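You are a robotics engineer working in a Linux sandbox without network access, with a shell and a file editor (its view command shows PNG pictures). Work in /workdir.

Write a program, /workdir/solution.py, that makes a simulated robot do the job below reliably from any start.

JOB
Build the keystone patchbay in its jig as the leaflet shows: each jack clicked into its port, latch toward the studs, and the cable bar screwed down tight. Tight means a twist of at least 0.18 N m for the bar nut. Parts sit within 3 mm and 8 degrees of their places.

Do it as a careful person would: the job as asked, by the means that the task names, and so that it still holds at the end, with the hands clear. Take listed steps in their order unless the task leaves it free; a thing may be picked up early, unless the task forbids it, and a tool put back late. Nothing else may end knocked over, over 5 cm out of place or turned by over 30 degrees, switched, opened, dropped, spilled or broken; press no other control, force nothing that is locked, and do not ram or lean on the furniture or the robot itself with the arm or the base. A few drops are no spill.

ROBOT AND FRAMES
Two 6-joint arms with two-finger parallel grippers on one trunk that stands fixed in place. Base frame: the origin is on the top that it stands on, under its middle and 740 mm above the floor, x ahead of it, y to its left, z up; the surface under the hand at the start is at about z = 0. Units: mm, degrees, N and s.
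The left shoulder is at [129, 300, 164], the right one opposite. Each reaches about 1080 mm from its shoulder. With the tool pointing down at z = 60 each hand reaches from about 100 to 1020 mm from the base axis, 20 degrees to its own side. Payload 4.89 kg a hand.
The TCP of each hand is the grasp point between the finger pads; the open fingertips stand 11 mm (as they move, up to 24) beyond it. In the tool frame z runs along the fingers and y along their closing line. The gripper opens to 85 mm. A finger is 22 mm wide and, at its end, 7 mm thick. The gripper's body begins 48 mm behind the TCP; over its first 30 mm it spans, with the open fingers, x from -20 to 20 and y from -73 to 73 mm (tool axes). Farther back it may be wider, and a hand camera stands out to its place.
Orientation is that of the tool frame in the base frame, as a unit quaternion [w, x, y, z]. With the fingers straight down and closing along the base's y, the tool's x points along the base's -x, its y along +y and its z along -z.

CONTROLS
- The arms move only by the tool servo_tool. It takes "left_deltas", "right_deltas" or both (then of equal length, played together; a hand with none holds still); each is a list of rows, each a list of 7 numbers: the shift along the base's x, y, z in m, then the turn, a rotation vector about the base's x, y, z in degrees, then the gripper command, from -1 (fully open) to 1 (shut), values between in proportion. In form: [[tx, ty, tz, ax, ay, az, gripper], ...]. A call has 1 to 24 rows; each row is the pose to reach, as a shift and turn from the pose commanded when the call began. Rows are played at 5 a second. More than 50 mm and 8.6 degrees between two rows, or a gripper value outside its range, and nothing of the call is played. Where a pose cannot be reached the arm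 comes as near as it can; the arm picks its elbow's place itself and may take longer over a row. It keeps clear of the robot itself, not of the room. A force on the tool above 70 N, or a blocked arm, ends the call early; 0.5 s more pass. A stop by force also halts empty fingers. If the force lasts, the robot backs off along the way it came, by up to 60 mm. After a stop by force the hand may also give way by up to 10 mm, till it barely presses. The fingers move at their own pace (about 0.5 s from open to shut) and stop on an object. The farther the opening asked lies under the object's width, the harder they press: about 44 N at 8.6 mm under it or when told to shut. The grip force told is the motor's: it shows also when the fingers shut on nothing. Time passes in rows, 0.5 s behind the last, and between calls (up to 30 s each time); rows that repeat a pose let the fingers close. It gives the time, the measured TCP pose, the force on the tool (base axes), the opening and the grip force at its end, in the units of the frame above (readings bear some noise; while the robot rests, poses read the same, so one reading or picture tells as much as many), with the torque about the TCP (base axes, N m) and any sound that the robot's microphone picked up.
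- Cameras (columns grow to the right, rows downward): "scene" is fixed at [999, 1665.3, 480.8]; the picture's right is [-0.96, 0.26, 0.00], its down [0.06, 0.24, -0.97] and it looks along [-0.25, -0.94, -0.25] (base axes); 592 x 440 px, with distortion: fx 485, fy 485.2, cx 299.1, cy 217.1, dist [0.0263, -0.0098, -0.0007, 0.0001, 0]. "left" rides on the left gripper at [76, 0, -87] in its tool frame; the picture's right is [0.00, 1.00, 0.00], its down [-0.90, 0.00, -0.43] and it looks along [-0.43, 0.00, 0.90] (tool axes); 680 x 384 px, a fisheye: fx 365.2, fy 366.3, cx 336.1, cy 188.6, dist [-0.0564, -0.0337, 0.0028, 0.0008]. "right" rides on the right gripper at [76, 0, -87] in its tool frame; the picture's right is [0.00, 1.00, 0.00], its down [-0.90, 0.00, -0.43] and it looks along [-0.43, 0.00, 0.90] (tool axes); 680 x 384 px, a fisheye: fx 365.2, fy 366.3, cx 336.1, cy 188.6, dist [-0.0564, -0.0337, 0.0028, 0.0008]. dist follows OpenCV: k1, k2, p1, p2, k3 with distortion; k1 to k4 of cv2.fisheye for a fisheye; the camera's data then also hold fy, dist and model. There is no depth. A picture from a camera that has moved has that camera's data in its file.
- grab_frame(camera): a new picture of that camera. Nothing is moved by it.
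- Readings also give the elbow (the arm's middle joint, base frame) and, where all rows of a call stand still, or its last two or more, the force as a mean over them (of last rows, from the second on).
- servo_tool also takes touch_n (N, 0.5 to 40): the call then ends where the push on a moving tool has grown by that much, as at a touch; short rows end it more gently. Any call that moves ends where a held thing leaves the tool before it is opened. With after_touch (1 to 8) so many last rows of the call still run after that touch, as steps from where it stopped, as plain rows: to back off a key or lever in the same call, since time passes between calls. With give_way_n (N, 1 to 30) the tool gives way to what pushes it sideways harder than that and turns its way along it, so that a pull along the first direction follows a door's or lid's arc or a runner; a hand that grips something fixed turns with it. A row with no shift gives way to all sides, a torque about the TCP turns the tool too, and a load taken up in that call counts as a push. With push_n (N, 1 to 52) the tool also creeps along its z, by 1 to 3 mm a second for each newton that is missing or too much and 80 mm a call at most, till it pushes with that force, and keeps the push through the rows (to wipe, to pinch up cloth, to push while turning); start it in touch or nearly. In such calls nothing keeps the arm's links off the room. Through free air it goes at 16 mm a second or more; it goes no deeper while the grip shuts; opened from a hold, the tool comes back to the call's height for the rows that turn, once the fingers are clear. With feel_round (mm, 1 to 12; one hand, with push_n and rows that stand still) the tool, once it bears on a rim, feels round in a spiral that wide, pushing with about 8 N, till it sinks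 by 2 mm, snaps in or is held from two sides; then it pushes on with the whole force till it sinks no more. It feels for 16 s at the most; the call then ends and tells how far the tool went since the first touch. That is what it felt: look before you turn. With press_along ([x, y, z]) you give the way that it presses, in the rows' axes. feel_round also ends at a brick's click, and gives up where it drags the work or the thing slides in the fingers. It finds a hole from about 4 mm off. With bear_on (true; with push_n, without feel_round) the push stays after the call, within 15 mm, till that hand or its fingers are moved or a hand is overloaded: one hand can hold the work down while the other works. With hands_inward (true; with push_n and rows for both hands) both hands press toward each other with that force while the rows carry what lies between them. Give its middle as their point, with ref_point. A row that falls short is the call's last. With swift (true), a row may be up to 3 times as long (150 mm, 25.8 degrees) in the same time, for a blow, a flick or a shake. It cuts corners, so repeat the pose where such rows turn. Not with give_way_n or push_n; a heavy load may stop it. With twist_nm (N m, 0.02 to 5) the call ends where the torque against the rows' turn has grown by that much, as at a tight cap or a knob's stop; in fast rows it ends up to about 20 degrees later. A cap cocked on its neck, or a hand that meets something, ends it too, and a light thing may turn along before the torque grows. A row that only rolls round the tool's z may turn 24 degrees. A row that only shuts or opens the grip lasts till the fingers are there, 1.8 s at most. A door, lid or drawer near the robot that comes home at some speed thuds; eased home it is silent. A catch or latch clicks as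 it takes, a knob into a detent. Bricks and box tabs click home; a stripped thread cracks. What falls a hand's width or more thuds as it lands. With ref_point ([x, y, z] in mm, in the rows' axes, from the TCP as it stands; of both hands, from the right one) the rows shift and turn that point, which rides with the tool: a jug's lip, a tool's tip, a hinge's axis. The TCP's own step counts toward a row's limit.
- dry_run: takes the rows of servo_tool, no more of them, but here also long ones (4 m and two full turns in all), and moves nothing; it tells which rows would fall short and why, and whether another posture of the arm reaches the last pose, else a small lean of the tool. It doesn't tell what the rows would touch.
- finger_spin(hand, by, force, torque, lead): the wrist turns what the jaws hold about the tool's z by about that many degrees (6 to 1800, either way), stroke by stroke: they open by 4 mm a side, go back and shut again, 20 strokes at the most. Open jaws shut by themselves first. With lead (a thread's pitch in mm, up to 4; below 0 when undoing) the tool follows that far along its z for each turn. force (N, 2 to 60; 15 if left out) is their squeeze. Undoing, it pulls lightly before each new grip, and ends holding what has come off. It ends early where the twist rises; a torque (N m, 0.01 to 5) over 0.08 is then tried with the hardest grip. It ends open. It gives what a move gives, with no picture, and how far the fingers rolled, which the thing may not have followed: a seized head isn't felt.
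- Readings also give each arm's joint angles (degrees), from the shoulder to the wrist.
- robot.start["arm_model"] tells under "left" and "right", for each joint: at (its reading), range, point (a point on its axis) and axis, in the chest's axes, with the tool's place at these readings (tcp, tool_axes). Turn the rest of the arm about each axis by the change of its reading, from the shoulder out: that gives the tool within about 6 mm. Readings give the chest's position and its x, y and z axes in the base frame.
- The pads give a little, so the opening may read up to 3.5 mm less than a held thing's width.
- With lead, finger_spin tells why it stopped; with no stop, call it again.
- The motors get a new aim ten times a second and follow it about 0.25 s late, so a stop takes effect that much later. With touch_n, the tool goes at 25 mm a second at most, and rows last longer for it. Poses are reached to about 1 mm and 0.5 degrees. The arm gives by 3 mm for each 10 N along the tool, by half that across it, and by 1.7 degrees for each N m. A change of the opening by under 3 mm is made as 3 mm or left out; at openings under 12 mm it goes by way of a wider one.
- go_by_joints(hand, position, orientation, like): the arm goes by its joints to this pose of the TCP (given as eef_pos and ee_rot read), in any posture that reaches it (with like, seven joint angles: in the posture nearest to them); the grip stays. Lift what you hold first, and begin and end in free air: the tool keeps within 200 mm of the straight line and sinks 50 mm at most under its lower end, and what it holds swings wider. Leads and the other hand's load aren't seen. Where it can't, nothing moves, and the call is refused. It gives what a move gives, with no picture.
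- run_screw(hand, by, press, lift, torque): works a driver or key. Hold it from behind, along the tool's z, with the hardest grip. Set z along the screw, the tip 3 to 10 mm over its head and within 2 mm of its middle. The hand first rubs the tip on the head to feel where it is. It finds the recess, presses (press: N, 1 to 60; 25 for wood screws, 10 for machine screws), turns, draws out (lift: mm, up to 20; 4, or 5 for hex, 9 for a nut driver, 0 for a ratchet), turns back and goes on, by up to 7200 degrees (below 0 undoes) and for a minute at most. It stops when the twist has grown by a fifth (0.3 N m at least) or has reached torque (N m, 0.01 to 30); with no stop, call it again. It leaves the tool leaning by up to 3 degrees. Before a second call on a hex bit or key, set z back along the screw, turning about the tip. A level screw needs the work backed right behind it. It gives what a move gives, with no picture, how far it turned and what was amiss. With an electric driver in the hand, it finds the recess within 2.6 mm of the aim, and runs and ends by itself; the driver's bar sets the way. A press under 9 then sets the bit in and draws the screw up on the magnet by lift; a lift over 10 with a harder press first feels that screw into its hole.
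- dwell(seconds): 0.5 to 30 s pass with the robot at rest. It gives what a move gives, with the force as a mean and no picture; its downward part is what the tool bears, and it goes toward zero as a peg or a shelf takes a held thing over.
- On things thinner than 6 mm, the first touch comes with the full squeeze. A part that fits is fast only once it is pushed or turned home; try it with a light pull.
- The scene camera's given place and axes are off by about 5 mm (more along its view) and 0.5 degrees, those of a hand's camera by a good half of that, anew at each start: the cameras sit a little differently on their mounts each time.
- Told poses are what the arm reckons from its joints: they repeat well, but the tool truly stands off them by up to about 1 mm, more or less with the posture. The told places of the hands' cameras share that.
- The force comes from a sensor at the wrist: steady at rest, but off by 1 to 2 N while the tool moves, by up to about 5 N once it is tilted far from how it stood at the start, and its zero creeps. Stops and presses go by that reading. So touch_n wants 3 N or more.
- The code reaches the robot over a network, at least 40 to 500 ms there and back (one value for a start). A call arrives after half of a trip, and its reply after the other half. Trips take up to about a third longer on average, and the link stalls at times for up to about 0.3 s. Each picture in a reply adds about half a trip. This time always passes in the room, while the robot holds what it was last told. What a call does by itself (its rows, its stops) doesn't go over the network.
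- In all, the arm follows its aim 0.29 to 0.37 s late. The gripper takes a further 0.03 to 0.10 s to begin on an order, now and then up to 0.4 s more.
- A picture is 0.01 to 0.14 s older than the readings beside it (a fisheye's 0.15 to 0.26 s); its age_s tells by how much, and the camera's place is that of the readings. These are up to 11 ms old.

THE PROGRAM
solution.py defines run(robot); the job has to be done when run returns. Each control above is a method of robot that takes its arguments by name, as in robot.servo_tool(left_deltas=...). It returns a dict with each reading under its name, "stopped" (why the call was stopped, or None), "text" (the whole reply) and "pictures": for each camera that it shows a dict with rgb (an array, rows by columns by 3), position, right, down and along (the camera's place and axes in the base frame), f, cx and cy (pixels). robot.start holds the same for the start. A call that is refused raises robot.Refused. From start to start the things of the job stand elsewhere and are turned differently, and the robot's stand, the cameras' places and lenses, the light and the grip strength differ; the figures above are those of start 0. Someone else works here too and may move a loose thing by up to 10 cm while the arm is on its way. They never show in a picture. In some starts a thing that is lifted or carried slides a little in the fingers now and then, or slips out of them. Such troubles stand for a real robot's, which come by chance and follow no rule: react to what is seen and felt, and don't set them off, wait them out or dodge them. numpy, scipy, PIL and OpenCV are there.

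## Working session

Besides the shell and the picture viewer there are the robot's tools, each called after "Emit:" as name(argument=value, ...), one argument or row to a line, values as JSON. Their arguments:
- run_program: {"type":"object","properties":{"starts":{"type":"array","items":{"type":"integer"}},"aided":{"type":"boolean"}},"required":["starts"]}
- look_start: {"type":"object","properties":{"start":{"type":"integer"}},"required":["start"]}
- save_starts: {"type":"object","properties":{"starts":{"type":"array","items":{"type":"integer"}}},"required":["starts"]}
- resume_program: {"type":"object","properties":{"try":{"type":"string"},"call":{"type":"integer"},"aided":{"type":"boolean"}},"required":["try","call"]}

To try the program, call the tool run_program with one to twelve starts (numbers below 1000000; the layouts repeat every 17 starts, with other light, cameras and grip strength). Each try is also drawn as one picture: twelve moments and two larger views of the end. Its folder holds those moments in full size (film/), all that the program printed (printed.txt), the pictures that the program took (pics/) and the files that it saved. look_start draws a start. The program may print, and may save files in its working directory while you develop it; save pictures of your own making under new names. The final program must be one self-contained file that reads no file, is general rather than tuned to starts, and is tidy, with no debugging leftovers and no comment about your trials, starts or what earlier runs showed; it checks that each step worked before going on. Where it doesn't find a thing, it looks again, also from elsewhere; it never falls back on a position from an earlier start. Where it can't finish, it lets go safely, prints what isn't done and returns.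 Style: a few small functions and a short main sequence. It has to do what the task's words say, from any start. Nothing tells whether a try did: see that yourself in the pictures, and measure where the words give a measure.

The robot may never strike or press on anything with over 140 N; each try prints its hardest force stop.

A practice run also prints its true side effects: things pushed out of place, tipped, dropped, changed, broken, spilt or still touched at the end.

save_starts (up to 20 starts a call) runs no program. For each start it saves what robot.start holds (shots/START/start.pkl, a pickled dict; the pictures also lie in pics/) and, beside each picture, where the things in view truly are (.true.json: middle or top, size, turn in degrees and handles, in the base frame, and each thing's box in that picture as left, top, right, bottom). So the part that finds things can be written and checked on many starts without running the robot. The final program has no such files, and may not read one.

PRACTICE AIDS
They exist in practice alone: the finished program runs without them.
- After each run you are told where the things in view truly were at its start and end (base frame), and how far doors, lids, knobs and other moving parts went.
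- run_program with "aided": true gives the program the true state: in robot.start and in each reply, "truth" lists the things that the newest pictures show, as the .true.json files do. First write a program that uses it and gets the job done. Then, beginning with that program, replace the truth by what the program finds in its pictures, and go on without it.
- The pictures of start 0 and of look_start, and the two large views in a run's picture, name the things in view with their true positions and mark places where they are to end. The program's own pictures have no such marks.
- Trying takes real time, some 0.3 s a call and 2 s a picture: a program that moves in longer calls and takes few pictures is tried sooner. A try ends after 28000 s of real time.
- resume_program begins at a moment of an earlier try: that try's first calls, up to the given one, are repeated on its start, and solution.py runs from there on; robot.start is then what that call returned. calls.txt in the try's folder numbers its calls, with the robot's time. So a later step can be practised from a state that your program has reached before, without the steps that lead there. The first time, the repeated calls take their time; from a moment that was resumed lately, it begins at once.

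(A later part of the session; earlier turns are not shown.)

```bash
cd /workdir; cat src/f_panel.py src/g_parts.py
```

```text
# ---------------------------------------------------------------- finding the panel

ON_THE_FLAT = 30, 30, 1e-3, 1e-3, 1e-3, 30
MOUNT_PLAY = 3, 3, 3, 0.1, 0.1, 0.1


def plane(xs, ys, step, z=0.0):
    x, y = np.meshgrid(np.arange(*xs, step), np.arange(*ys, step))
    return np.stack([x, y, np.full(x.shape, z)], -1)


def spot_panel(shot):
    """How much something in a shot looks like the dark panel near the edge of its board, and its pose."""
    def shades(rgb):
        light = np.log(rgb + 8)
        return np.stack([light[..., 1], 2 * (light[..., 0] - light[..., 2])], -1).astype(np.float32)

    points = plane((-400, 1100), (-1100, 1100), 4, BOARD_TOP)
    rgb, seen = shot.top_view(points)
    view, found = shades(np.where(seen[..., None], rgb, rgb[seen].mean(0))), []
    for yaw in range(0, 360, 4):
        x, y, _ = np.moveaxis(carry(turn(Z, -yaw), plane((-160, 161), (-160, 161), 4)), -1, 0)
        pattern = np.where((y > BOARD[0][1])[..., None], (200, 164, 115), (165, 170, 168))
        pattern[(abs(x) < 128) & (abs(y) < 28)] = 60
        _, match, _, (column, row) = cv2.minMaxLoc(cv2.matchTemplate(view, shades(pattern), cv2.TM_CCOEFF_NORMED))
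        found.append((match, shift(*points[row + 40, column + 40, :2]) @ turn(Z, yaw)))
    return max(found, key=lambda choice: choice[0])


def panel_patches(cell, shot, scale, extra=()):
    scene = [([box(*np.ravel(BOARD, "F"))], cell.panel), *extra]
    patches = [Patch(shot, carry(cell.panel, (x, 0, PANEL_TOP)), (95, 90 + 10 / scale), scale, scene, cell.panel[:3, 0])
               for x in (-95, 0, 95)]
    return [patch for patch in patches if patch.inside.mean() > 0.4]


def find_panel(cell):
    """Look down on the table from high up until the panel is seen."""
    for bearing in (45, 0, -45, 90, -90):
        target = carry(turn(Z, bearing), (540, 0, 0))
        with contextlib.suppress(Trouble):
            arm = next(arm for arm in cell.arms if (arm.side > 0) == (bearing > 0))
            cell.go(arm, viewing(target, bearing, -25, 560))
            shot = cell.shoot(arm)
            match, pose = spot_panel(shot)
            if match > 0.55:
                cell.panel = pose
                for scale in (0.3, 0.5):
                    cell.panel, _ = refine(PANEL, cell.panel, panel_patches(cell, shot, scale), holding(ON_THE_FLAT))
                return
    raise Trouble("the panel was not found")


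def adjust_mount(cell, arm, shots, scale):
    """Make the panel's pose and the camera's seat on the hand agree with all of the shots; the misfit left."""
    for _ in range(12):
        normal, misfits = linalg.block_diag(holding(ON_THE_FLAT), holding(MOUNT_PLAY)), []
        pull = -normal @ np.r_[np.zeros(6), step_between(np.eye(4), arm.mount_error)]
        for shot in shots:
            axes, lever = shot.pose[:3, :3], cell.panel[:3, 3] - shot.pose[:3, 3]
            seeming = np.c_[np.eye(6), -np.kron(np.eye(2), axes)]
            seeming[:3, 9:] = np.radians(np.cross(lever, axes.T)).T
            for patch in panel_patches(cell, shot, scale):
                misfit, patch_normal, patch_pull = patch.compare(PANEL, cell.panel)
                normal, pull = normal + seeming.T @ patch_normal @ seeming, pull + seeming.T @ patch_pull
                misfits.append(misfit / patch.inside.mean())
        step = 1.3 * np.linalg.solve(normal, pull)
        cell.panel, arm.mount_error = nudged(cell.panel, step[:6]), arm.mount_error @ nudged(np.eye(4), step[6:])
        if np.abs(step).max() < 0.06 / scale:
            break
    return np.mean(misfits)


def calibrate(cell, arm, shots):
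    """Learn from views of the panel how an arm's camera sits and how the wooden board looks to it."""
    rough, results = cell.panel, []
    for coarsest in (0.25, 0.35, 0.5):
        cell.panel, arm.mount_error = rough, np.eye(4)
        misfits = [adjust_mount(cell, arm, shots, scale) for scale in (coarsest, 0.7, 1.4)]
        results.append((misfits[-1], cell.panel, arm.mount_error))
    _, cell.panel, arm.mount_error = min(results, key=lambda result: result[0])
    views = [shot.top_view(carry(cell.panel, plane((-330, 330), (-90, 230), 5, BOARD_TOP))) for shot in shots]
    arm.wood = np.median(np.vstack([rgb[seen] for rgb, seen in views]), axis=0)


def get_bearings(cell):
    """Find the panel, and set both hand cameras true by it."""
    for arm in cell.arms:
        arm.move(shift(z=370 - arm.pose[2, 3]) @ arm.pose)
    find_panel(cell)
    for arm in list(cell.arms):
        target, facing = carry(cell.panel, (-50 * arm.side, 0, PANEL_TOP)), heading(cell.panel[:, 0])
        views = (0, 260), (90, 200), (180, 260), (270, 200)
        calibrate(cell, arm, [cell.look(target, distance, [arm], facing + yaw) for yaw, distance in views])


# ---------------------------------------------------------------- finding the parts

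# Hue, its tolerance and the least saturation of each colour, in a picture balanced by the board's wood.
HUES = {"blue": (124, 35, 0.28), "green": (-127, 25, 0.35), "red": (-3, 17, 0.45),
        "orange": (-39, 14, 0.58), "yellow": (-79, 11, 0.5)}
KINDS = dict.fromkeys(["blue", "green", "red", "orange", "white"], JACK) | {"yellow": NUT, "steel": SPACER}
GREYS = {"white": "plastic", "steel": "metal"}
TABLE_TO_WOOD = np.array([0.88, 1.06, 1.42])
COLOUR_WEIGHT, LEANING_GAIN, MOST_LEFT = 4.0, 300.0, 0.7
LOOKALIKES = [box(*np.ravel(corners, "F")) for corners in [((-124, -27, BOARD_TOP), (-100, -9, PANEL_TOP)), *RESTS]]
OVER_THE_BOARD = [(x, 60, yaw) for x, first in ((320, 90), (110, 270), (-110, 90), (-320, 270))
                  for yaw in (first, 360 - first)]
AROUND_THE_BOARD = [(-400, 330, 0), (-250, -200, 0), (400, -150, 0), (450, 330, 0)]


class Part:
    """A part of the kit: roughly placed until it has been examined, loose until it has been fitted."""

    def __init__(self, kind, colour, pose, score=0.0):
        self.kind, self.colour, self.pose, self.score = kind, colour, pose, score
        self.examined = self.flat = self.fitted = False

    def __str__(self):
        return f"{self.colour} {self.kind.name}"

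    def box(self):
        half = self.kind.half
        if not self.examined:
            half = half + (4, 4, 0) if self.kind is not JACK else np.array([20, 20, half[2]])
        return self.pose, (-half, half)

    def distance(self, other):
        """How far the middle of another part is from this one's box."""
        return Room([self.box()]).clearance(np.array([[*other.pose[:3, 3], 0]]))


def above(values, level, softness):
    return np.clip((values - level) / softness + 0.5, 0, 1).astype(np.float32)


def ground_level(cell, points):
    """The height of the panel, the board or the table under some points."""
    x, y, _ = np.moveaxis(carry(inverse(cell.panel), points), -1, 0)
    return np.max([top * ((x0 < x) & (x < x1) & (y0 < y) & (y < y1))
                   for (x0, y0, _), (x1, y1, top) in (BOARD, FIXTURES[0])], axis=0)


def within_bounds(cell, points):
    """Which points are places for a part: short of the leads' plugs, the leaflet and the robot's feet."""
    x, y, _ = np.moveaxis(carry(inverse(cell.panel), points), -1, 0)
    feet = [np.linalg.norm((points - foot)[..., :2], axis=-1) for foot in [0] + [arm.shoulder for arm in cell.arms]]
    return (x > -520) & ((y < 265) | (np.abs(x) > 265)) & (np.min(feet, axis=0) > 75)


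def gleams(contrast, pale, step):
    """Where a short bright streak runs between darker flanks, as along a steel tube; step is the grid's in mm."""
    def disc(radius):
        return cv2.getStructuringElement(cv2.MORPH_ELLIPSE, (2 * int(radius / step) + 1,) * 2)

    ridge = cv2.morphologyEx(cv2.blur(np.maximum(contrast, -0.6), (3, 3)), cv2.MORPH_TOPHAT, disc(8))
    streaks = cv2.dilate(above(ridge, 0.24, 0.1) * pale, disc(3.5))
    _, labels, boxes, _ = cv2.connectedComponentsWithStats((streaks > 0.3).astype(np.uint8))
    return streaks * (np.hypot(*boxes.T[2:4]) * step < 65)[labels]


def evidence(cell, shot, points, known):
    """How much each of a level grid of points shows of each colour, and which are seen beside some known parts."""
    def tones(rgb):
        red, green, blue = np.moveaxis(np.log((rgb + 8.0) / (shot.arm.wood + 8)), -1, 0)
        return (red + green + blue) / 3, (red - green + 0.2) + 1j * (blue - green - 0.32)

    rgb, seen = shot.top_view(points)
    light, tone = tones(rgb)
    step = np.linalg.norm(points[0, 1, :2] - points[0, 0, :2])
    ground = np.where((seen & (light > -0.65))[..., None], rgb, np.minimum(shot.arm.wood * TABLE_TO_WOOD, 255))
    ground_light, ground_tone = tones(cv2.medianBlur(ground.astype(np.uint8), 2 * int(32 / step) + 1))
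    maps = {colour: above(np.abs(tone), least, 0.1)
            * above(tolerance, np.abs(np.angle(tone * np.exp(-1j * np.radians(hue)), deg=True)), 6)
            for colour, (hue, tolerance, least) in HUES.items()}
    eye = shot.pose[:3, 3]
    behind = eye + (points - eye) * (eye[2] - BOARD_TOP) / (eye[2] - points[..., 2:])
    on_board = ndimage.binary_erosion(ground_level(cell, behind) > 0, iterations=3, border_value=1)
    on_wood, contrast = above(np.abs(ground_tone), 0.25, 0.1), light - ground_light
    maps["pale"] = above(0.22, np.abs(tone), 0.1) * above(np.where(on_board, light, contrast), -0.45, 0.2)
    maps["white"] = maps["pale"] * above(contrast, 0.13 - 0.3 * on_wood, 0.1)
    gleam = gleams(contrast, maps["pale"] * ~on_board, step) * above(0.25, np.abs(tone), 0.1)
    maps["plastic"], maps["metal"] = (np.where(on_board, maps["pale"], on_table) for on_table in (maps["white"], gleam))
    maps["dark"], maps["light"] = above(-contrast, 0.7, 0.3), contrast.astype(np.float32)
    maps["odd"] = above(np.hypot(contrast, 1.5 * np.abs(tone - ground_tone)), 0.2, 0.2)
    for shape, pose in [(LOOKALIKES, cell.panel)] + [(part.kind.shape, part.pose) for part in known]:
        hit = cast(eye, unit(points - eye).reshape(-1, 3), shape, pose)[0].reshape(seen.shape) < np.inf
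        seen &= ~ndimage.binary_dilation(hit, iterations=2)
    return maps, seen


def disc_mean(values, outer, inner=0.0):
    distance = np.hypot(*np.mgrid[-9:10, -9:10]) * 1.5
    weights = above(outer, distance, 1.5) * above(distance, inner - 1, 1.5)
    return cv2.filter2D(values, -1, weights / weights.sum())


def likeness(cell, shots, places):
    """For each colour: how much it looks as if such a part were at each place, and how well that is seen."""
    sums, weights = collections.defaultdict(float), collections.defaultdict(float)
    for shot, height in itertools.product(shots, (12, 34)):
        points, eye = places + height * Z, shot.pose[:3, 3]
        maps, seen = evidence(cell, shot, points, [part for part in cell.parts if part.fitted or part.kind is BAR])
        weight = disc_mean(seen.astype(np.float32), 7) ** 4 * (400 / np.linalg.norm(points - eye, axis=-1)) ** 4
        if height == 12:
            scores = {colour: disc_mean(maps[colour], 8) for colour in [*HUES, "white"]}
            scores["yellow"] = np.maximum(scores["yellow"], disc_mean(maps["yellow"], 12, 9))
            scores |= {name: disc_mean(maps[name], 6) for name in GREYS.values()}
        else:
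            bore = disc_mean(maps["light"], 6.5, 5) - disc_mean(maps["light"], 2)
            scores = {"steel": np.clip(bore / 0.6, 0, 1) * disc_mean(maps["pale"], 6.5, 5)}
        for colour, score in scores.items():
            sums[colour], weights[colour] = sums[colour] + weight * score, weights[colour] + weight
    return {colour: sums[colour] / (weights[colour] + 0.15) for colour in sums}, weights


def spot_parts(cell, shots, wanted=None, least=0.55):
    """Put what the shots show in the place of the loose parts known there. Any grey thing may be a wanted pale part."""
    places = carry(cell.panel, plane((-540, 640), (-340, 480), 1.5))
    places[..., 2] = ground_level(cell, places)
    scores, weights = likeness(cell, shots, places)
    if wanted in GREYS:
        scores[wanted] = np.maximum(scores[wanted], 0.74 * np.abs(scores[GREYS[wanted]]) ** 0.6)
    if wanted == "steel":
        scores["white"] *= 0
    cell.parts = [part for part in cell.parts if part.fitted or part.kind is BAR
                  or weights[part.colour].flat[np.linalg.norm(places - part.pose[:3, 3], axis=-1).argmin()] < 0.6]
    found, possible = [], within_bounds(cell, places)
    for colour, kind in KINDS.items():
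        blobs, count = ndimage.label(scores[colour] * possible > least)
        found += [Part(kind, colour, shift(*places[blob].mean(0) + kind.half[2] * Z), scores[colour][blob].max())
                  for blob in (blobs == number + 1 for number in range(count))]
    for part in sorted(found, key=lambda part: -part.score):
        if all(apart(part.pose, other.pose)[0] > 16 for other in cell.parts):
            cell.parts.append(part)


class Search:
    """The colours that some shots show around a point, to lay the shape of a part over."""

    def __init__(self, cell, part, shots, reach):
        self.kind, size = part.kind, np.linalg.norm(part.kind.half)
        self.step = max(1, size / 40)
        self.rim = int(reach / self.step) + 1
        half = (int((1.25 * size + 4) / self.step) + self.rim) * self.step
        self.points = plane((-half, half + 0.1), (-half, half + 0.1), self.step) + part.pose[:3, 3]
        self.views = []
        names = GREYS.get(part.colour, part.colour), "plastic" if part.colour == "white" else "pale", "dark", "odd"
        alike = [other for other in cell.parts if (other.fitted or other.kind is BAR) and part.kind is not BAR
                 and (other.colour == part.colour or part.kind is SPACER)]
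        for shot in shots:
            maps, seen = evidence(cell, shot, self.points, alike)
            maps = np.stack([(maps[name] - 0.45) * seen for name in names], -1)
            self.views.append((shot.pose[:3, 3], maps.astype(np.float32), seen))

    def match(self, pose):
        """The pose shifted to where its paints fit best, how much speaks for it, and what share of the most."""
        core, patterns, score = self.points[self.rim:-self.rim, self.rim:-self.rim], [], 0.0
        for eye, maps, _ in self.views:
            depth, _, paint = cast(eye, unit(core - eye).reshape(-1, 3), self.kind.shape, pose)
            if self.kind is SPACER and self.kind.round(pose):
                paint[paint == BODY] = OTHER  # Standing steel mirrors the ground.
            covered = depth.reshape(core.shape[:2]) < np.inf
            pattern = np.eye(4)[paint.reshape(covered.shape)] * covered[..., None] * (1, 1, 2.5, 0.2)
            patterns.append(0.55 * pattern.sum(-1))
            fringe = ndimage.binary_dilation(covered, iterations=4) & ~ndimage.binary_dilation(covered)
            pattern[..., BODY] -= 0.5 * (fringe - fringe.sum() / fringe.size)
            score = score + cv2.matchTemplate(maps, pattern.astype(np.float32), cv2.TM_CCORR)
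        _, best, _, (column, row) = cv2.minMaxLoc(score)
        most = sum((pattern * np.maximum(seen[row:row + len(core), column:column + len(core)], 0.25)).sum()
                   for pattern, (_, _, seen) in zip(patterns, self.views))
        return shift((column - self.rim) * self.step, (row - self.rim) * self.step) @ pose, best, best / (most + 1e-6)


def part_patches(cell, part, pose, shots, scale):
    size = 2 * np.linalg.norm(part.kind.half) + 14
    scene = [([box(*np.ravel(BOARD, "F")), *PANEL], cell.panel)]
    scene += [(other.kind.shape, other.pose) for other in cell.parts if other.examined and other is not part]
    return [Patch(shot, pose[:3, 3], (size, size), scale * min(1, 130 / size), scene) for shot in shots]


def best_fit(cell, part, shots, search, guesses, give):
    """Refine some guesses of a part's pose as far as they may give; the least cost and the pose with it."""
    def cost(fit):
        return fit[1] - COLOUR_WEIGHT * search.match(fit[0])[1]

    def refined(pose, patches):
        return refine(part.kind.shape, pose, patches, holding(give) + part.kind.sameness(pose))

    patches = part_patches(cell, part, guesses[0], shots, 1)
    rough, _ = min((refined(pose, patches) for pose in guesses), key=cost)
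    fine = refined(rough, part_patches(cell, part, rough, shots, 2))
    return cost(fine) / len(shots), fine[0]


def supports(cell, part):
    """The heights of the things that a part may be lying on."""
    reach = part.kind.half.max() + 10
    levels = set(ground_level(cell, part.pose[:3, 3] + plane((-reach, reach + 1), (-reach, reach + 1), reach / 2)).flat)
    levels |= {round(other.pose[2, 3] + other.kind.half[2]) for other in cell.parts if other.fitted
               and other.distance(part) < reach}
    return sorted(levels | {REST_TOP} if part.kind is BAR else levels)


def flat_guesses(part, search, levels):
    """The likeliest poses of a part that rests on one of these levels, the best first."""
    guesses = []
    for level, rest in itertools.product(levels, part.kind.rests):
        poses = part.kind.resting(rest, np.r_[part.pose[:2, 3], level], 4 if part.kind is BAR else 12)
        matches = [search.match(pose) for pose in poses]
        scores = np.array([score for _, score, _ in matches])
        guesses += itertools.compress(matches, scores == ndimage.maximum_filter1d(scores, 3, mode="wrap"))
    return [pose for pose, _, share in sorted(guesses, key=lambda guess: -guess[1]) if share > 0.1][:8]


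def signs(cell, part, pose, shots):
    """Whether the colours, and whether the edges in some shots speak for a part at this pose."""
    patches = part_patches(cell, part, pose, shots, 2)
    with_it, without = np.sum([patch.misfits(part.kind.shape, pose) for patch in patches], axis=0)
    there = Search(cell, Part(part.kind, part.colour, pose), shots, 2)
    return there.match(pose)[2] > (0.22 if part.colour in GREYS else 0.35), with_it < MOST_LEFT * without


def examine(cell, part, shots):
    """Find just how a part lies from close shots of it; whether it is there at all."""
    kind, reach = part.kind, 120 if part.kind is BAR else 18
    for _ in range(3):
        search, levels = Search(cell, part, shots, reach), supports(cell, part)
        guesses = flat_guesses(part, search, levels)
        if not guesses:
            return False
        if np.abs(guesses[0] - part.pose)[:2, 3].max() < reach / 2:
            break
        part.pose = guesses[0]
    flat_cost, flat = best_fit(cell, part, shots, search, guesses, ON_THE_FLAT)
    matches = [search.match(kind.lowered(frame(tilted[:3, :3], part.pose[:3, 3]), level))
               for pose in guesses[:2 if kind is BAR else 8] for tilted in kind.tilted(pose) for level in levels]
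    guesses = [flat] + [pose for pose, _, _ in sorted(matches, key=lambda guess: -guess[1])[:7]]
    free_cost, free = best_fit(cell, part, shots, search, guesses, (5, 5, 3, 8, 8, 8))
    pose = free if free_cost < flat_cost - LEANING_GAIN and max(apart(flat, free)) > 3 else flat
    if not (all(signs(cell, part, pose, shots)) and within_bounds(cell, pose[:3, 3])):
        return False
    part.pose, part.flat, part.examined = pose, pose is flat, True
    return True


def inspect(cell, part):
    """Look closely at a part and at its neighbours, and forget those that are not there; whether the part is."""
    near = [other for other in cell.parts if not other.examined and other is not part and part.distance(other) < 50]
    part.examined = False
    with contextlib.suppress(Trouble):
        shots = cell.two_looks(part.pose[:3, 3], 300 if part.kind is BAR else 175)
        for each in [other for other in near if other.kind is not BAR] + [part]:
            examine(cell, each, shots)
    for other in [*near, part]:
        if not (other.examined or other.kind is BAR):
            cell.parts.remove(other)
            cell.phantoms.append(other)
    if part.examined:
        cell.parts = [other for other in cell.parts if other is part or other.fitted or part.distance(other) > 0]
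    return part.examined


def survey(cell, wanted=None, attempt=0):
    """Look over the board and the table around it for the loose parts, in each attempt from other sides."""
    facing, shots = heading(cell.panel[:, 0]) + 45 * attempt, []
    for x, y, yaw in OVER_THE_BOARD + AROUND_THE_BOARD * (attempt > 2):
        with contextlib.suppress(Trouble):
            shots.append(cell.look(carry(cell.panel, (x, y, 16)), 380, yaw=facing + yaw))
    spot_parts(cell, shots, wanted, 0.55 - 0.05 * attempt)


def doubts(cell, part):
    """How often a hand has failed near a part, or a close look has found no such part there."""
    return (sum(apart(tool, part.pose)[0] < 35 for _, tool in cell.shunned)
            + sum(other.colour == part.colour and apart(other.pose, part.pose)[0] < 20 for other in cell.phantoms))


def locate(cell, seat):
    """A loose part for a seat, examined. Looks again, near its last place and then everywhere, if it is not there."""
    def promise(part):
        trust = min(part.score, 0.75) + np.isinf(part.score) * (doubts(cell, part) < 5) - 0.15 * doubts(cell, part)
        return 1000 * trust - apart(part.pose, cell.panel @ seat.pose)[0] / 2

    parts = []
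    for attempt in range(4):
        if attempt == 1 and parts:
            with contextlib.suppress(Trouble):
                spot_parts(cell, cell.two_looks(parts[0].pose[:3, 3], 380), seat.colour)
        elif attempt:
            survey(cell, seat.colour, attempt)
        parts = [part for part in cell.loose() if part.kind is seat.kind and part.colour == seat.colour]
        parts = sorted((part for part in parts if attempt or doubts(cell, part) < 5), key=promise, reverse=True)
        for part in parts[:6 if attempt else 1]:
            if part in cell.parts and inspect(cell, part):
                return part
    raise Missing(f"no {seat.colour} {seat.kind.name} was found")
```

```bash
cd /workdir; cat src/h_plan.py src/i_skills.py
```

```text
# ---------------------------------------------------------------- choosing holds

HOVER, SLACK, STROKE, OVERTRAVEL = 60, 16, 60, 18
TIGHTEST, EASY = np.array([-10, 1.5]), np.array([18, 8])
STAGE_SPOTS = [(x, y) for y in (72, -66, 190) for x in range(-180, 181, 45)] + [(-172, 15), (172, 15)]
# Number of moves, number of spots tried, and the cost of a plan found before that makes this search needless.
SEARCHES = (1, 0, 0), (2, 6, 68), (2, 99, 105), (3, 5, 125), (3, 12, 185)
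Seat = collections.namedtuple("Seat", "name kind colour pose entry fit")
Move = collections.namedtuple("Move", "part arm grasp opening start end final")


def engaged(cell, seat, pose):
    """Whether a part at this pose has entered a seat. Pulling it out from there could lift the panel."""
    steps = np.array([step_between(cell.panel @ seat.pose @ twin, pose) for twin in seat.kind.twins])
    aside, height, angle = np.hypot(*steps[0, :2]), steps[0, 2], np.linalg.norm(steps[:, 3:], axis=1).min()
    return aside < 5 and -4 < height < seat.entry - 1 and angle < 18


def free_spots(cell, part, goal):
    """Points on the board where a part may be set down, the best first."""
    room, found = cell.room(part, floor=-100), []
    for x, y in STAGE_SPOTS:
        spot = carry(cell.panel, (x, y, BOARD_TOP))
        space = room.clearance(np.array([[*spot + 5 * Z, 0]]))
        if space > 30:
            way = np.linalg.norm(spot - goal[:3, 3]) + np.linalg.norm(spot - part.pose[:3, 3]) / 2
            found.append((way - 5 * min(space, 40), spot))
    return [spot for _, spot in sorted(found, key=lambda choice: choice[0])]


def visits(kind, tool, final):
    """The poses that a hand is told to take for its work at a tool pose; at a seat, the last one makes it press."""
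    poses = [shift(z=HOVER) @ tool, tool]
    if final and kind is NUT:
        poses += [tool @ turn(Z, -STROKE), tool @ turn(Z, STROKE)]
    return poses + [shift(z=-(OVERTRAVEL if kind is JACK else 6)) @ tool] * final


class Planner:
    """Finds the holds (arm, number of a grasp) that bring a part to its seat, with stops on the board if need be.

    For a cramped part it tries more grasps and a narrower opening, and looks for a way to set it down as it lies.
    """

    def __init__(self, cell, part, seat, cramped=False):
        self.cell, self.part, self.seat, self.kind, self.cramped = cell, part, seat, part.kind, cramped
        self.choices, self.slack = (self.kind.spare_grasps, 8) if cramped else (self.kind.grasps, SLACK)
        self.room, self.things = cell.room(part, -5, 0 if cramped else LEAFLET_PLAY), cell.room(part, floor=-100)
        self.ground = Room([(np.eye(4), TABLE), (cell.panel, BOARD)])
        self.idle = {arm: cell.idle_rods(arm) for arm in cell.arms}
        self.places = {"start": part.pose, "seat": cell.panel @ seat.pose}
        topple = turn(X, 30 * (self.kind is BAR and abs(part.pose[2, 2]) < 0.4))  # A bar on edge is to fall flat.
        rests = [frame(part.pose[:3, :3]) @ topple] if cramped else self.kind.rests[:self.kind.safe_rests]
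        for rank, spot in enumerate(free_spots(cell, part, self.places["seat"])):
            for number, rest in enumerate(rests):
                self.places |= {(rank, number, yaw): pose for yaw, pose in enumerate(self.kind.resting(rest, spot, 30))}
        self.stages = [place for place in list(self.places)[2:]
                       if self.things.clearance(placed(self.kind.balls(), self.places[place])) > 3]
        for name in ("grasps", "stances", "leg", "onward", "stops"):
            setattr(self, name, functools.lru_cache(None)(getattr(self, name)))

    def hand(self, grasp):
        """Balls that cover the hand both before and after it has shut on the part."""
        width = round(self.kind.width(grasp))
        return np.vstack([hand_balls(width), hand_balls(width + self.slack)])

    def grasps(self, place):
        """For each grasp that comes from above at a place and clears the ground: its cost and the twins it suits."""
        if place not in ("start", "seat") and place != (0, place[1], 0):
            return self.grasps((0, place[1], 0))
        found = collections.defaultdict(list)
        for twin, (number, (grasp, cost)) in itertools.product(self.kind.twins, enumerate(self.choices)):
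            tool = self.places[place] @ twin @ grasp
            lean, skew = np.degrees([np.arccos(np.clip(-tool[2, 2], -1, 1)), np.arcsin(min(abs(tool[2, 1]), 1))])
            square = lean < 1 and abs(grasp[1, 1]) > 0.9 and (self.kind is BAR or abs(grasp[0, 3]) < 1)
            if lean > 62 or skew > (50 if self.cramped else 35) or place == "seat" and not square:
                continue
            if self.ground.clearance(placed(self.hand(grasp), tool)) > TIGHTEST[1]:
                found[number].append((cost + lean / 15 + skew / 3, twin))
        return found

    def awkwardness(self, arm, tool, hand, final):
        """What it costs that an arm comes near things when it works at a tool pose; infinite if it cannot."""
        solutions = [arm.solve(pose) for pose in visits(self.kind, tool, final)]
        if any(joints is None for joints in solutions) or np.ptp(solutions, axis=0).max() > 150:
            return np.inf
        margins, tightest = EASY, TIGHTEST + (0, 2 * (self.kind is BAR))
        for joints in solutions:
            robot, room = arm.clearances(joints, hand, self.room, self.idle[arm])
            margins = np.minimum(margins, (robot, np.inf if final and joints is solutions[-1] else room))
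            if (margins < tightest).any():
                return np.inf
        failures = [apart(tool, pose) for other, pose in self.cell.shunned if other is arm]
        alike, nearby = sum(max(gap) < 10 for gap in failures), sum(distance < 25 for distance, _ in failures)
        behind_trunk = max(solutions[0][0] - 75, 0)
        if alike > 1 or nearby > 4 and not (final or self.cramped):
            return np.inf
        return (EASY - margins) @ (2, 1.5) + 2 * behind_trunk + 60 * alike + 10 * nearby

    def stances(self, hold, place):
        """Cost, roll of the wrist and pose of the part for each way to have a hold at a place."""
        arm, grasp, found = hold[0], self.choices[hold[1]][0], []
        for cost, twin in self.grasps(place).get(hold[1], []):
            pose = self.places[place] @ twin
            cost += self.awkwardness(arm, pose @ grasp, self.hand(grasp), place == "seat")
            if cost < np.inf:
                found.append((cost, arm.solve(pose @ grasp)[5], pose))
        return found

    def leg(self, hold, start, end):
        """The cost of a move with a hold to a place from another, or from anywhere, and the part's poses at both."""
        legs = [(cost + end_cost + abs(roll - end_roll) / 10, pose, end_pose)
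                for end_cost, end_roll, end_pose in self.stances(hold, end)
                for cost, roll, pose in (self.stances(hold, start) if start else [(0, end_roll, None)])]
        return min(legs, key=lambda leg: leg[0], default=(np.inf, None, None))

    def onward(self, hold, start, moves, spots):
        """The cost of getting to the seat in so many moves, the first with this hold, and where that one ends."""
        if moves == 1:
            return self.leg(hold, start, "seat")[0], "seat"
        best, at_start = (np.inf, None), self.leg(hold, None, start)[0] if start else 0
        for cost, place, then in self.stops(moves - 1, spots):
            cost += 12 * (then[0] is not hold[0])
            at_end = min((own for own, _ in self.grasps(place).get(hold[1], [])), default=np.inf)
            if cost + at_start + at_end < best[0] - 2 and cost + self.leg(hold, start, place)[0] < best[0]:
                best = cost + self.leg(hold, start, place)[0], place
        return best

    def stops(self, moves, spots):
        """Cost, place and hold for each way to the seat in so many moves from one of the best spots."""
        found = []
        for place in (place for place in self.stages if place[0] < spots):
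            for hold in itertools.product(self.cell.arms, self.grasps(place)):
                cost, end = self.onward(hold, None, moves, spots)
                if cost < np.inf and self.stances(hold, place):
                    cost += self.leg(hold, place, end)[0] - self.leg(hold, None, end)[0]
                    found.append((cost + place[0] / 2, place, hold))
        return sorted(found, key=lambda way: way[0])

    def holds(self):
        """The holds that can be taken where the part lies, the best first."""
        holds = itertools.product(self.cell.arms, self.grasps("start"))
        return sorted((hold for hold in holds if self.stances(hold, "start")),
                      key=lambda hold: self.leg(hold, None, "start")[0])

    def move(self, hold, place):
        grasp, ends = self.choices[hold[1]][0], self.leg(hold, "start", place)[1:]
        return Move(self.part, hold[0], grasp, self.kind.width(grasp) + self.slack, *ends, place == "seat")

    def toward_seat(self):
        """The first move of the best way to the seat, or None."""
        inside, best = engaged(self.cell, self.seat, self.part.pose), (np.inf, None)
        for moves, spots, enough in SEARCHES[:1] if inside else SEARCHES[0 if self.part.flat else 1:]:
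            if best[0] < enough:
                break
            for hold in self.holds():
                cost, place = self.onward(hold, "start", moves, spots)
                cost += 20 * moves + 6 * self.cell.arms.index(hold[0])
                if cost < best[0]:
                    best = cost, self.move(hold, place)
        return best[1]

    def into_the_open(self):
        """The best move to a free spot that is not where the part lies already, or None."""
        stages = [place for place in self.stages if apart(self.places[place], self.part.pose)[0] > 20][:70]
        holds = [hold for hold in self.holds() if stages and hold[1] in self.grasps(stages[0])][:25]
        ways = [(self.leg(hold, "start", place)[0] + place[0], hold, place) for hold in holds for place in stages]
        cost, hold, place = min(ways, key=lambda way: way[0], default=(np.inf, None, None))
        return self.move(hold, place) if cost < np.inf else None


def next_move(cell, part, seat):
    """A move toward the seat; else one that takes the part, or one that is in its way, to a free spot; else None."""
    seated = Part(part.kind, part.colour, cell.panel @ seat.pose)
    loose = [other for other in cell.loose() if other is not part]
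    at_seat, beside = ([other for other in loose if place.distance(other) < 45 or other.distance(place) < 30]
                       for place in (seated, part))
    move = Planner(cell, part, seat).toward_seat()
    if move is None:
        for other in at_seat + beside:
            if other in cell.parts and not other.examined:
                inspect(cell, other)
        move = Planner(cell, part, seat).toward_seat()
    for other in at_seat + [part] * (not engaged(cell, seat, part.pose)) + beside:
        if move is None and other in cell.parts:
            move = Planner(cell, other, seat, cramped=True).into_the_open()
    return move if move and move.part in cell.parts else None


# ---------------------------------------------------------------- handling

PANEL_PLAY = 1.5, 1.5, 1e-3, 1e-3, 1e-3, 0.3
IN_THE_FINGERS = 3, 3, 1e-3, 1e-3, 1e-3, 1
UP_AND_DOWN = 0.1, 0.1, 5, 1e-3, 1e-3, 1e-3
PITCH, MOST_STROKES, TIGHT = 1.0, 26, 0.35
JACK_CAP = np.array([0, 0, 31.3]) - JACK.middle
ROCKING = [(4 * np.sin(angle), 1.5 * np.sin(2 * angle)) for angle in np.linspace(0, 2 * np.pi, 18)]


def check_grip(arm):
    if abs(arm.gap + 1 - arm.part.kind.width(arm.grasp)) > 3.5:
        raise Trouble(f"the {arm.part} is not in the fingers as it should be")


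def seen_at(cell, part, pose, shot, give, axes=np.eye(3)):
    """The pose near a given one at which a shot shows a part, as far as it may give along these axes."""
    for scale in (1, 2.4):
        patches = part_patches(cell, part, pose, [shot], scale)
        pose, _ = refine(part.kind.shape, pose, patches, holding(give, axes) + part.kind.sameness(pose))
    return pose


def track_panel(cell, shot, kind, pose):
    """Note where a shot shows the panel with its fitted parts, past a part at this pose; how it has moved."""
    back, fitted = inverse(cell.panel), [part for part in cell.parts if part.fitted]
    shape = sum((moved(part.kind.shape, back @ part.pose) for part in fitted), PANEL)
    for scale in (0.35, 0.7, 1.6):
        patches = panel_patches(cell, shot, scale, [(kind.shape, pose)])
        cell.panel, _ = refine(shape, cell.panel, patches, holding(PANEL_PLAY))
    for part in fitted:
        part.pose = cell.panel @ back @ part.pose
    return cell.panel @ back


def approach(cell, move):
    """Bring the open hand over a part, and make sure of the way onward."""
    part, arm = move.part, move.arm
    hover, *then = visits(part.kind, move.start @ move.grasp, False)
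    with cell.trying(arm, then[0]):
        cell.go(arm, hover, move.opening, then)
    hover, *then = visits(part.kind, move.end @ move.grasp, move.final)
    with cell.trying(arm, then[0]):
        cell.way(arm, arm.solve(hover), part.kind.width(move.grasp), then)


def shove_clear(cell, bar):
    """Shove the bar along the panel, outside the jig's corners, so that an end of it comes to lie in the open."""
    along = DICE.choice([-1, 1]) * bar.pose[:3, 0] * (1, 1, 0)
    behind = bar.pose[:3, 3] * (1, 1, 0) - (BAR.half[0] + 13) * along
    aside = carry(inverse(cell.panel), behind)[1]
    away = np.sign(aside) * cell.panel[:3, 1]
    behind += max(48 - abs(aside), 2) * away + (BOARD_TOP + 2 + fingertip(0)) * Z
    for arm, yaw in itertools.product(list(cell.arms), (90, -90)):
        tool = pointing(behind, heading(along) + yaw)
        with contextlib.suppress(Trouble):
            cell.go(arm, shift(z=HOVER) @ tool, 0, [tool])
            if arm.lower(tool, touch=5, slow=12, beyond=0) < 2:
                arm.servo(line(tool, shift(*60 * along + 5 * away) @ tool, 5), touch_n=5)
            return arm.rise(HOVER)


def reach_for(cell, part, seat):
    """Get a hand ready for the best next move that the robot can carry out."""
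    for move in itertools.islice(iter(lambda: next_move(cell, part, seat), None), 12):
        with contextlib.suppress(Trouble):
            approach(cell, move)
            return move
    if part.kind is BAR and part.pose[2, 3] < PANEL_TOP:
        shove_clear(cell, part)
    raise Trouble(f"no hand can get hold of the {part} where it lies")


def last_look(cell, move):
    """See from the waiting hand just where the part is now."""
    part, shot = move.part, cell.shoot(move.arm)
    part.pose = seen_at(cell, part, move.start, shot, ON_THE_FLAT)
    distance, angle = apart(part.pose, move.start)
    if distance > 4 or angle > 8 or not any(signs(cell, part, part.pose, [shot])):
        cell.shunned.append((move.arm, move.start @ move.grasp))
        part.examined = False
        raise Trouble(f"the {part} is no longer where it was")


def take(cell, move):
    """Grip a part, and see how it sits in the fingers. For the thin bar they go on down as far as the board."""
    part, arm, tool = move.part, move.arm, move.part.pose @ move.grasp
    with cell.trying(arm, tool):
        arm.move(shift(z=38) @ tool)
        if arm.lower(tool, touch=6, slow=6, beyond=2.5 * (part.kind is BAR)) > 2.5:
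            raise Trouble(f"the fingers met something on their way to the {part}")
        arm.grip(0)
        arm.part, arm.grasp = part, move.grasp
        cell.parts.remove(part)
        check_grip(arm)
    pose = shift(z=part.pose[2, 3] - arm.held()[2, 3]) @ arm.held()
    if move.final:
        pose = seen_at(cell, part, pose, cell.shoot(arm), IN_THE_FINGERS, arm.pose[:3, :3])
    arm.grasp = inverse(pose) @ arm.pose


def let_go(cell, arm, slack=SLACK):
    """Open the fingers and draw the hand up. What it held is noted as the first thing to look for."""
    if arm.part:
        part, pose, arm.part = arm.part, arm.held(), None
        part.pose = pose if arm.gap > 5 else part.kind.lowered(pose, ground_level(cell, pose[:3, 3]))
        part.score, part.examined = np.inf, False
        cell.parts.append(part)
    arm.grip(min(max(arm.opening, arm.gap + slack - 2), 85))
    arm.rise(HOVER)


def carry_over(cell, arm, place):
    """Lift the part in the hand and take it to above a place."""
    arm.rise(HOVER)
    cell.go(arm, shift(z=HOVER) @ place @ arm.grasp)


def set_down(cell, arm, place, slack=SLACK):
    carry_over(cell, arm, place)
    with cell.trying(arm, place @ arm.grasp):
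        arm.move(shift(z=22) @ place @ arm.grasp)
        arm.lower(place @ arm.grasp, touch=4, beyond=5)
    let_go(cell, arm, slack)


def line_up(cell, arm, seat, place):
    """Carry the part over its seat and line it up by a picture from there; the pose that it is to have."""
    if engaged(cell, seat, arm.held()):
        return shift(z=place[2, 3] - arm.held()[2, 3]) @ arm.held()
    carry_over(cell, arm, place)
    check_grip(arm)
    shot = cell.shoot(arm)
    slide = apart(arm.held(), seen_at(cell, arm.part, arm.held(), shot, IN_THE_FINGERS, arm.pose[:3, :3]))
    if slide[0] > 1.3 or slide[1] > 3:
        raise Trouble(f"the {arm.part} has slid in the fingers")
    place = track_panel(cell, shot, seat.kind, arm.held()) @ place
    for rise in (10, 4):
        arm.move(shift(z=seat.entry + rise) @ place @ arm.grasp, pace=20)
    return place


def feel_for_hole(arm, tool, newtons):
    """Feel round under a push; what the robot told. The tool pose moves to a hole found, else the hand back to it."""
    told = arm.push(newtons, feel_round=3)
    if "it sank" in told or "snap" in told:
        tool[:2, 3] = arm.pose[:2, 3]
    else:
        arm.servo([shift(z=arm.pose[2, 3] - tool[2, 3]) @ tool] * 3)
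    return told


def press_home(cell, arm, seat):
    """Let go of a jack that has stuck in its port, and rock it in with the shut fingertips on its cap."""
    tool = pointing(carry(cell.panel @ seat.pose, JACK_CAP) + fingertip(0) * Z, heading(-arm.pose[:, 0]))
    let_go(cell, arm)
    arm.move(shift(z=22) @ tool, 0)
    for newtons in (20, 35, 50):
        arm.lower(tool, touch=5, slow=10)
        if "snap" in arm.push(newtons, ROCKING):
            return
    if arm.pose[2, 3] - tool[2, 3] > 1.2:
        raise Trouble("the jack did not snap in")


def click_in(cell, arm, seat, place):
    """Push a jack into its port until it snaps, harder each time, and feel for the port if it stays on the rim."""
    tool = place @ arm.grasp
    if arm.pose[2, 3] - tool[2, 3] > seat.entry:
        arm.lower(shift(z=seat.entry) @ tool, touch=5, beyond=5)
    for newtons in (22, 38):
        height = arm.lower(shift(z=-OVERTRAVEL) @ tool, touch=newtons, slow=30, beyond=0, pace=2) - OVERTRAVEL
        if "snap" in arm.reply["text"] or height > 3 and "snap" in feel_for_hole(arm, tool, newtons + 12):
            return
        if arm.pose[2, 3] - tool[2, 3] > seat.entry - 1:
            raise Trouble("the jack did not find its port")
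    press_home(cell, arm, seat)


def slide_on(cell, arm, seat, place):
    """Lower a part over its studs, and feel for them if it lands on their tips."""
    tool = place @ arm.grasp
    for _ in range(3):
        if arm.pose[2, 3] - tool[2, 3] > seat.entry - 4:
            arm.lower(shift(z=seat.entry) @ tool, touch=7, beyond=7)
        if arm.pose[2, 3] - tool[2, 3] < seat.entry - 4 and arm.lower(tool, touch=10) < 2.5:
            return check_grip(arm)
        feel_for_hole(arm, tool, 10)
    raise Trouble(f"the {arm.part} did not go down over the stud")


def screw_down(cell, arm, seat, place):
    """Start a nut on its stud, run it down stroke by stroke and tighten it."""
    def rolled(roll, lift=0.0):
        return nudged(place, np.array([0, 0, height + lift, 0, 0, -roll])) @ arm.grasp

    height, rolls = arm.held()[2, 3] - place[2, 3], np.linspace(-STROKE, STROKE, 7)
    width, started = NUT.width(arm.grasp), engaged(cell, seat, arm.held())
    if not started:
        arm.follow([rolled(roll) for roll in np.linspace(0, -STROKE, 10)])
        height += arm.lower(rolled(-STROKE, -6), touch=4) - 7.5
        arm.servo([rolled(-STROKE)])
    for stroke in range(MOST_STROKES):
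        if stroke or started:
            arm.servo([arm.aim] + [rolled(roll) for roll in rolls[6 if stroke else 3::-1]], width + 10)
            arm.servo([arm.aim] * 2, width - 5)
            check_grip(arm)
        if arm.servo([rolled(roll, -(roll + STROKE) / 360 * PITCH) for roll in rolls[1:]], twist_nm=0.2):
            break
        height -= 2 * STROKE / 360 * PITCH
    check_grip(arm)
    if height > 3.5:
        raise Trouble("the nut binds on its thread")
    for _ in range(3):
        arm.call(cell.robot.finger_spin, hand=arm.name, by=180, force=20, torque=TIGHT, lead=PITCH)
        arm.aim, arm.opening = arm.pose, arm.gap
        if "rose to the torque" in arm.reply["text"]:
            return
    raise Trouble("the nut did not come tight")


def check_seated(cell, arm, part, seat):
    """Look from above whether a part that was felt to go home is seen to stand too high after all."""
    shot = cell.shoot(arm)
    track_panel(cell, shot, part.kind, cell.panel @ seat.pose)
    part.pose = cell.panel @ seat.pose
    patches = part_patches(cell, part, part.pose, [shot], 2)
    seen, _ = min((refine(part.kind.shape, shift(z=height) @ part.pose, patches, holding(UP_AND_DOWN))
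                   for height in (0, 3, 6)), key=lambda fit: fit[1])
    if seen[2, 3] - part.pose[2, 3] > 3.5 and all(signs(cell, part, seen, [shot])):
        raise Trouble(f"the {part} stands too high in its seat")
```

```bash
cd /workdir; cat src/j_job.py; cat t_bar.py; cat mkresume.py; cat dbg.py; cat lg.sh
```

```text
# ---------------------------------------------------------------- the job

MOST_MOVES, MOST_TROUBLES = 40, 15


def seats():
    """The leaflet's steps in their order. A seat's entry is how far above it the part first engages."""
    for colour, port in (("blue", 1), ("blue", 2), ("orange", 3), ("orange", 7), ("green", 4), ("green", 8),
                         ("red", 6), ("white", 5)):
        pose = shift(*PORTS[port], BOARD_TOP + 0.7) @ shift(*JACK.middle)
        yield Seat(f"the {colour} jack in port {port}", JACK, colour, pose, 8.2, click_in)
    for number, stud in enumerate(STUDS, 1):
        yield Seat(f"the spacer on stud {number}", SPACER, "steel", shift(*stud, 34), STUD_TOP - 17, slide_on)
    yield Seat("the cable bar on the spacers", BAR, "white", shift(0, STUDS[0][1], 53.5), STUD_TOP - 51, slide_on)
    for number, stud in enumerate(STUDS, 1):
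        yield Seat(f"the nut on stud {number}", NUT, "yellow", shift(*stud, 63.5), 8, screw_down)


def fit(cell, move, seat):
    """Fit the part in the hand to its seat. Look at it after that, unless it was found there or has snapped in."""
    certain = seat.kind is JACK or engaged(cell, seat, move.start)
    seat.fit(cell, move.arm, seat, line_up(cell, move.arm, seat, move.end))
    let_go(cell, move.arm)
    if not certain:
        check_seated(cell, move.arm, move.part, seat)
    move.part.pose, move.part.fitted, move.part.examined = cell.panel @ seat.pose, True, True


def recover(cell, move, seat):
    """After a trouble: put back what the hand has lifted, unless that has entered its seat, and get the hand clear."""
    arm = move.arm
    gripping = arm.part and arm.gap > max(arm.opening, 5)
    with contextlib.suppress(Trouble):
        if gripping and apart(arm.held(), move.start)[0] > 10 and not engaged(cell, seat, arm.held()):
            return set_down(cell, arm, move.start, move.opening - arm.gap)
    with contextlib.suppress(Trouble):
        if arm.part or arm.pose[2, 3] < 90:
            let_go(cell, arm, move.opening - move.part.kind.width(move.grasp))


def advance(cell, seat):
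    """Make one move toward filling a seat; whether it is then filled."""
    move = reach_for(cell, locate(cell, seat), seat)
    try:
        last_look(cell, move)
        take(cell, move)
        if move.final:
            fit(cell, move, seat)
        else:
            set_down(cell, move.arm, move.end)
    except Trouble:
        recover(cell, move, seat)
        raise
    return move.final


def install(cell, seat):
    """Fill a seat, with new tries after troubles; whether that worked."""
    troubles = 0
    for _ in range(MOST_MOVES):
        try:
            if advance(cell, seat):
                return True
        except Trouble as trouble:
            print(f"Trouble with {seat.name}: {trouble}.")
            troubles += 5 if isinstance(trouble, Missing) else 1
            if troubles >= MOST_TROUBLES:
                break
    return False


def build(cell, to_do):
    while to_do and install(cell, to_do[0]):
        print(f"Done: {to_do.pop(0).name}.")
    cell.park(cell.arms[0])


def run(robot):
    cell, to_do = Cell(robot), list(seats())
    try:
        get_bearings(cell)
        cell.parts.append(Part(BAR, "white", cell.panel @ shift(0, 130, REST_TOP + BAR.half[2])))
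        survey(cell)
        build(cell, to_do)
    except Trouble as trouble:
        print(f"Trouble: {trouble}.")
    if to_do:
        print("Not done: " + ", ".join(seat.name for seat in to_do) + ".")
from dev import *
import sys
CASES=[('050_start90',700),('050_start86',683),('050_start91',661),('050_start86',596),('050_start88',676),('050_start86',619)]
seat=[s for s in seats() if s.kind is BAR][0]; ims=[]
for d,call in CASES[int(sys.argv[1])::2]:
    cell,S=loadtry('runs/'+d,call,5); bar=[p for p in cell.parts if p.kind is BAR][0]; shots=[S[k] for k in sorted(S) if k<=call][-2:]
    cell.parts=[p for p in cell.parts if p.kind is not SPACER or p.fitted]
    t=time.time(); ok=examine(cell,bar,shots); print('   truth',[(local(cell,x['centre']),x['tilt']) for x in shots[-1].v['truth'] if x['name']=='cable bar'],'est tilt',round(np.degrees(np.arccos(bar.pose[2,2]))),bar.flat,round(time.time()-t),'s'); t=time.time()
    P=Planner(cell,bar,seat,True); H=P.holds(); m=P.into_the_open()
    print(d,call,ok,local(cell,bar.pose[:3,3]),'yaw',round(heading((inverse(cell.panel)@bar.pose)[:,0])),'holds',len(H),round(time.time()-t),'s')
    for h in H[:3]:
        g=P.choices[h[1]][0]; c,pose,_=P.leg(h,None,'start'); pose=P.stances(h,'start')[0][2]; T=pose@g
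        print('    ',h[0].name,round(c),'tip',local(cell,carry(T,(0,0,24))),'lean',round(np.degrees(np.arccos(min(1,-T[2,2])))),'width',round(BAR.width(g),1))
    if m: print('  move',m.arm.name,local(cell,carry(m.start@m.grasp,(0,0,24))),'->',local(cell,m.end[:3,3]))
    if d=='048_start75': tile([s.rgb for s in shots],1,'v/wedged.png',1.5)
import pickle,sys,base64,os
d,call=sys.argv[1],int(sys.argv[2]); marks=pickle.load(open(f'runs/{d}/data.pkl','rb'))[1]
m=[m for m in marks if m['call']<=call and m['tag']!='end'][-1]; st=pickle.load(open('shots/0/start.pkl','rb'))
open('res.py','w').write('\nRESUME=%r\n'%base64.b64encode(pickle.dumps((m,{'arm_model':st['arm_model']})))+(f'PICK=lambda x:{sys.argv[3]}\n' if len(sys.argv)>3 else ''))
os.system('./build.sh dbg.py res.py '+os.environ.get('EXTRA','')); print('resume',d,'at call',m['call'],m['tag'])


import pickle, time, traceback
np.set_printoptions(suppress=True, precision=1, linewidth=200)
LOG = open("log.txt", "w"); STATE = dict(calls=0, t=0, truth=None, shots=[], depth=0, marks=[])
_print = print
def log(*a): _print(f"{STATE['calls']:4d} {STATE['t']:6.0f} " + " " * STATE["depth"], *a, file=LOG, flush=True)
def print(*a):
    log(*a)
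    if not str(a[0]).startswith((" ", "Done")): _print(" ".join(map(str, a))[:110])
class Proxy:
    def __init__(s, r): s.r, s.start, s.Refused = r, r.start, r.Refused
    def __getattr__(s, n):
        def call(**k):
            STATE["calls"] += 1
            try: out = getattr(s.r, n)(**k)
            except s.Refused as e: log("refused", n, e); raise
            STATE["t"] = out.get("time_s", STATE["t"])
            if n == "grab_frame": STATE["truth"] = out.get("truth")
            heard = [l for l in out["text"].split("\n") if "heard" in l or l.startswith("hardest") and l != STATE.get("hardest")]
            for l in heard:
                if l.startswith("hardest"): STATE["hardest"] = l; _print(l)
            opts = {a: b for a, b in k.items() if "deltas" not in a}
            if n not in ("dry_run", "grab_frame") and (heard or out.get("stopped") or opts):
                h = k.get("hand") or [a for a in k if "deltas" in a][0][:-7]
                log(" ", n[:6], opts, "z", out[h + "_eef_pos"][2], "F", out[h + "_wrist_force"], "Tz", out[h + "_wrist_torque"][2], "gap", out[h + "_finger_gap"], ("touch" if "as was asked" in str(out.get("stopped")) else str(out.get("stopped") or "")[:150]), *heard)
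            return out
        return call
def truth_near(pose):
    T = [t for t in STATE["truth"] or [] if "centre" in t]
    if not T: return ""
    t = min(T, key=lambda t: np.linalg.norm(np.subtract(t["centre"], pose[:3, 3])))
    return f"| {t['name']} true-est {np.subtract(t['centre'], pose[:3, 3])} tilt {t.get('tilt')} est {np.degrees(np.arccos(np.clip(pose[2, 2], -1, 1))):.0f}"
def loc(cell, pose): return carry(inverse(cell.panel), pose[:3, 3])
def wrap(name, after):
    f = globals()[name]
    def g(*a, **k):
        out = f(*a, **k); after(out, *a, **k); return out
    globals()[name] = g
_shoot = Cell.shoot
def shoot(s, arm):
    shot = _shoot(s, arm)
    STATE["shots"].append(dict(call=STATE["calls"], name=arm.name, gap=arm.gap, pose=arm.pose, joints=[(a.name, a.joints) for a in s.arms], truth=STATE["truth"], grasp=arm.grasp,
        part=arm.part and (arm.part.kind.name, arm.part.colour), lens={k: v for k, v in shot.lens.items() if k != "rgb"}))
    if arm.part: log("held", f"gap {arm.gap}", truth_near(arm.held()))
    return shot
Cell.shoot = shoot
def _moved(m, cell, *a):
    if m is None: return log("MOVE none")
    lean = lambda P: round(np.degrees(np.arccos(min(1, -(P @ m.grasp)[2, 2]))))
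    log("MOVE", m.part.colour, m.arm.name, loc(cell, m.start), "->", "seat" if m.final else loc(cell, m.end), "lean", lean(m.start), lean(m.end), "width", round(m.part.kind.width(m.grasp), 1), "CRAMPED" * bool(m.opening - m.part.kind.width(m.grasp) < 10))
wrap("next_move", _moved)
wrap("track_panel", lambda p, cell, *a: log("panel", step_between(inverse(p) @ cell.panel, cell.panel), cell.panel[:2, 3]))
wrap("examine", lambda ok, cell, part, *a, **k: log("examine", part.colour, ok, loc(cell, part.pose), "flat" if part.flat else "LEANING", truth_near(part.pose)))
wrap("seen_at", lambda pose, cell, part, start, *a, **k: log("seen_at", step_between(start, pose), truth_near(pose)))
wrap("spot_parts", lambda _, cell, *a, **k: log("spotted", [(p.colour, *loc(cell, p.pose)[:2].round().astype(int).tolist(), round(float(p.score), 2)) for p in cell.parts if not p.fitted]))
wrap("calibrate", lambda _, cell, arm, *a: log("calibrated", arm.name, step_between(np.eye(4), arm.mount_error), cell.panel[:2, 3], round(heading(cell.panel[:, 0]), 2)))
def snapshot(cell, tag):
    STATE["marks"].append(dict(call=STATE["calls"], tag=tag, panel=cell.panel, order=[a.name for a in cell.arms], arms={a.name: (a.mount_error, a.wood, a.aim, a.opening, a.tare) for a in cell.arms},
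        parts=[(p.kind.name, p.colour, p.pose, p.score, p.examined, p.flat, p.fitted) for p in cell.parts]))
    pickle.dump((STATE["shots"], STATE["marks"]), open("data.pkl", "wb"))
_locate = locate
def locate(cell, seat):
    STATE["cell"] = cell; snapshot(cell, seat.name); log("LOCATE", seat.name); return _locate(cell, seat)
_run = run
def run(robot):
    t0 = time.time()
    try: (resume if "RESUME" in globals() else _run)(Proxy(robot))
    except SystemExit: pass
    except Exception: log(traceback.format_exc()); _print(traceback.format_exc()[-700:])
    if "cell" in STATE: snapshot(STATE["cell"], "end")
    _print("sim", STATE["t"], "real", round(time.time() - t0), "calls", STATE["calls"])

def resume(robot):
    import base64
    m, model = pickle.loads(base64.b64decode(RESUME)); robot.start = dict(model, **robot.start); cell = Cell(robot); STATE["calls"] = m["call"]
    cell.panel = m["panel"]; cell.arms.sort(key=lambda a: m["order"].index(a.name))
    for a in cell.arms: a.mount_error, a.wood, a.aim, a.opening, a.tare = m["arms"][a.name]
    for n, c, pose, score, ex, flat, fit in m["parts"]:
        p = Part({k.name: k for k in (JACK, NUT, SPACER, BAR)}[n], c, pose, score); p.examined, p.flat, p.fitted = ex, flat, fit; cell.parts.append(p)
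    to_do = list(seats()); k = [s.name for s in to_do].index(m["tag"])
    build(cell, globals().get("PICK", lambda x: x)(to_do[k:]))
#!/bin/bash
# context of the troubles in a run: lg.sh run [before] [after]
grep -B${2:-8} -A${3:-6} "Trouble\|Traceback" runs/$1/log.txt | cut -c1-${4:-210} | sed 's/; the commanded pose is now the measured one//'
```

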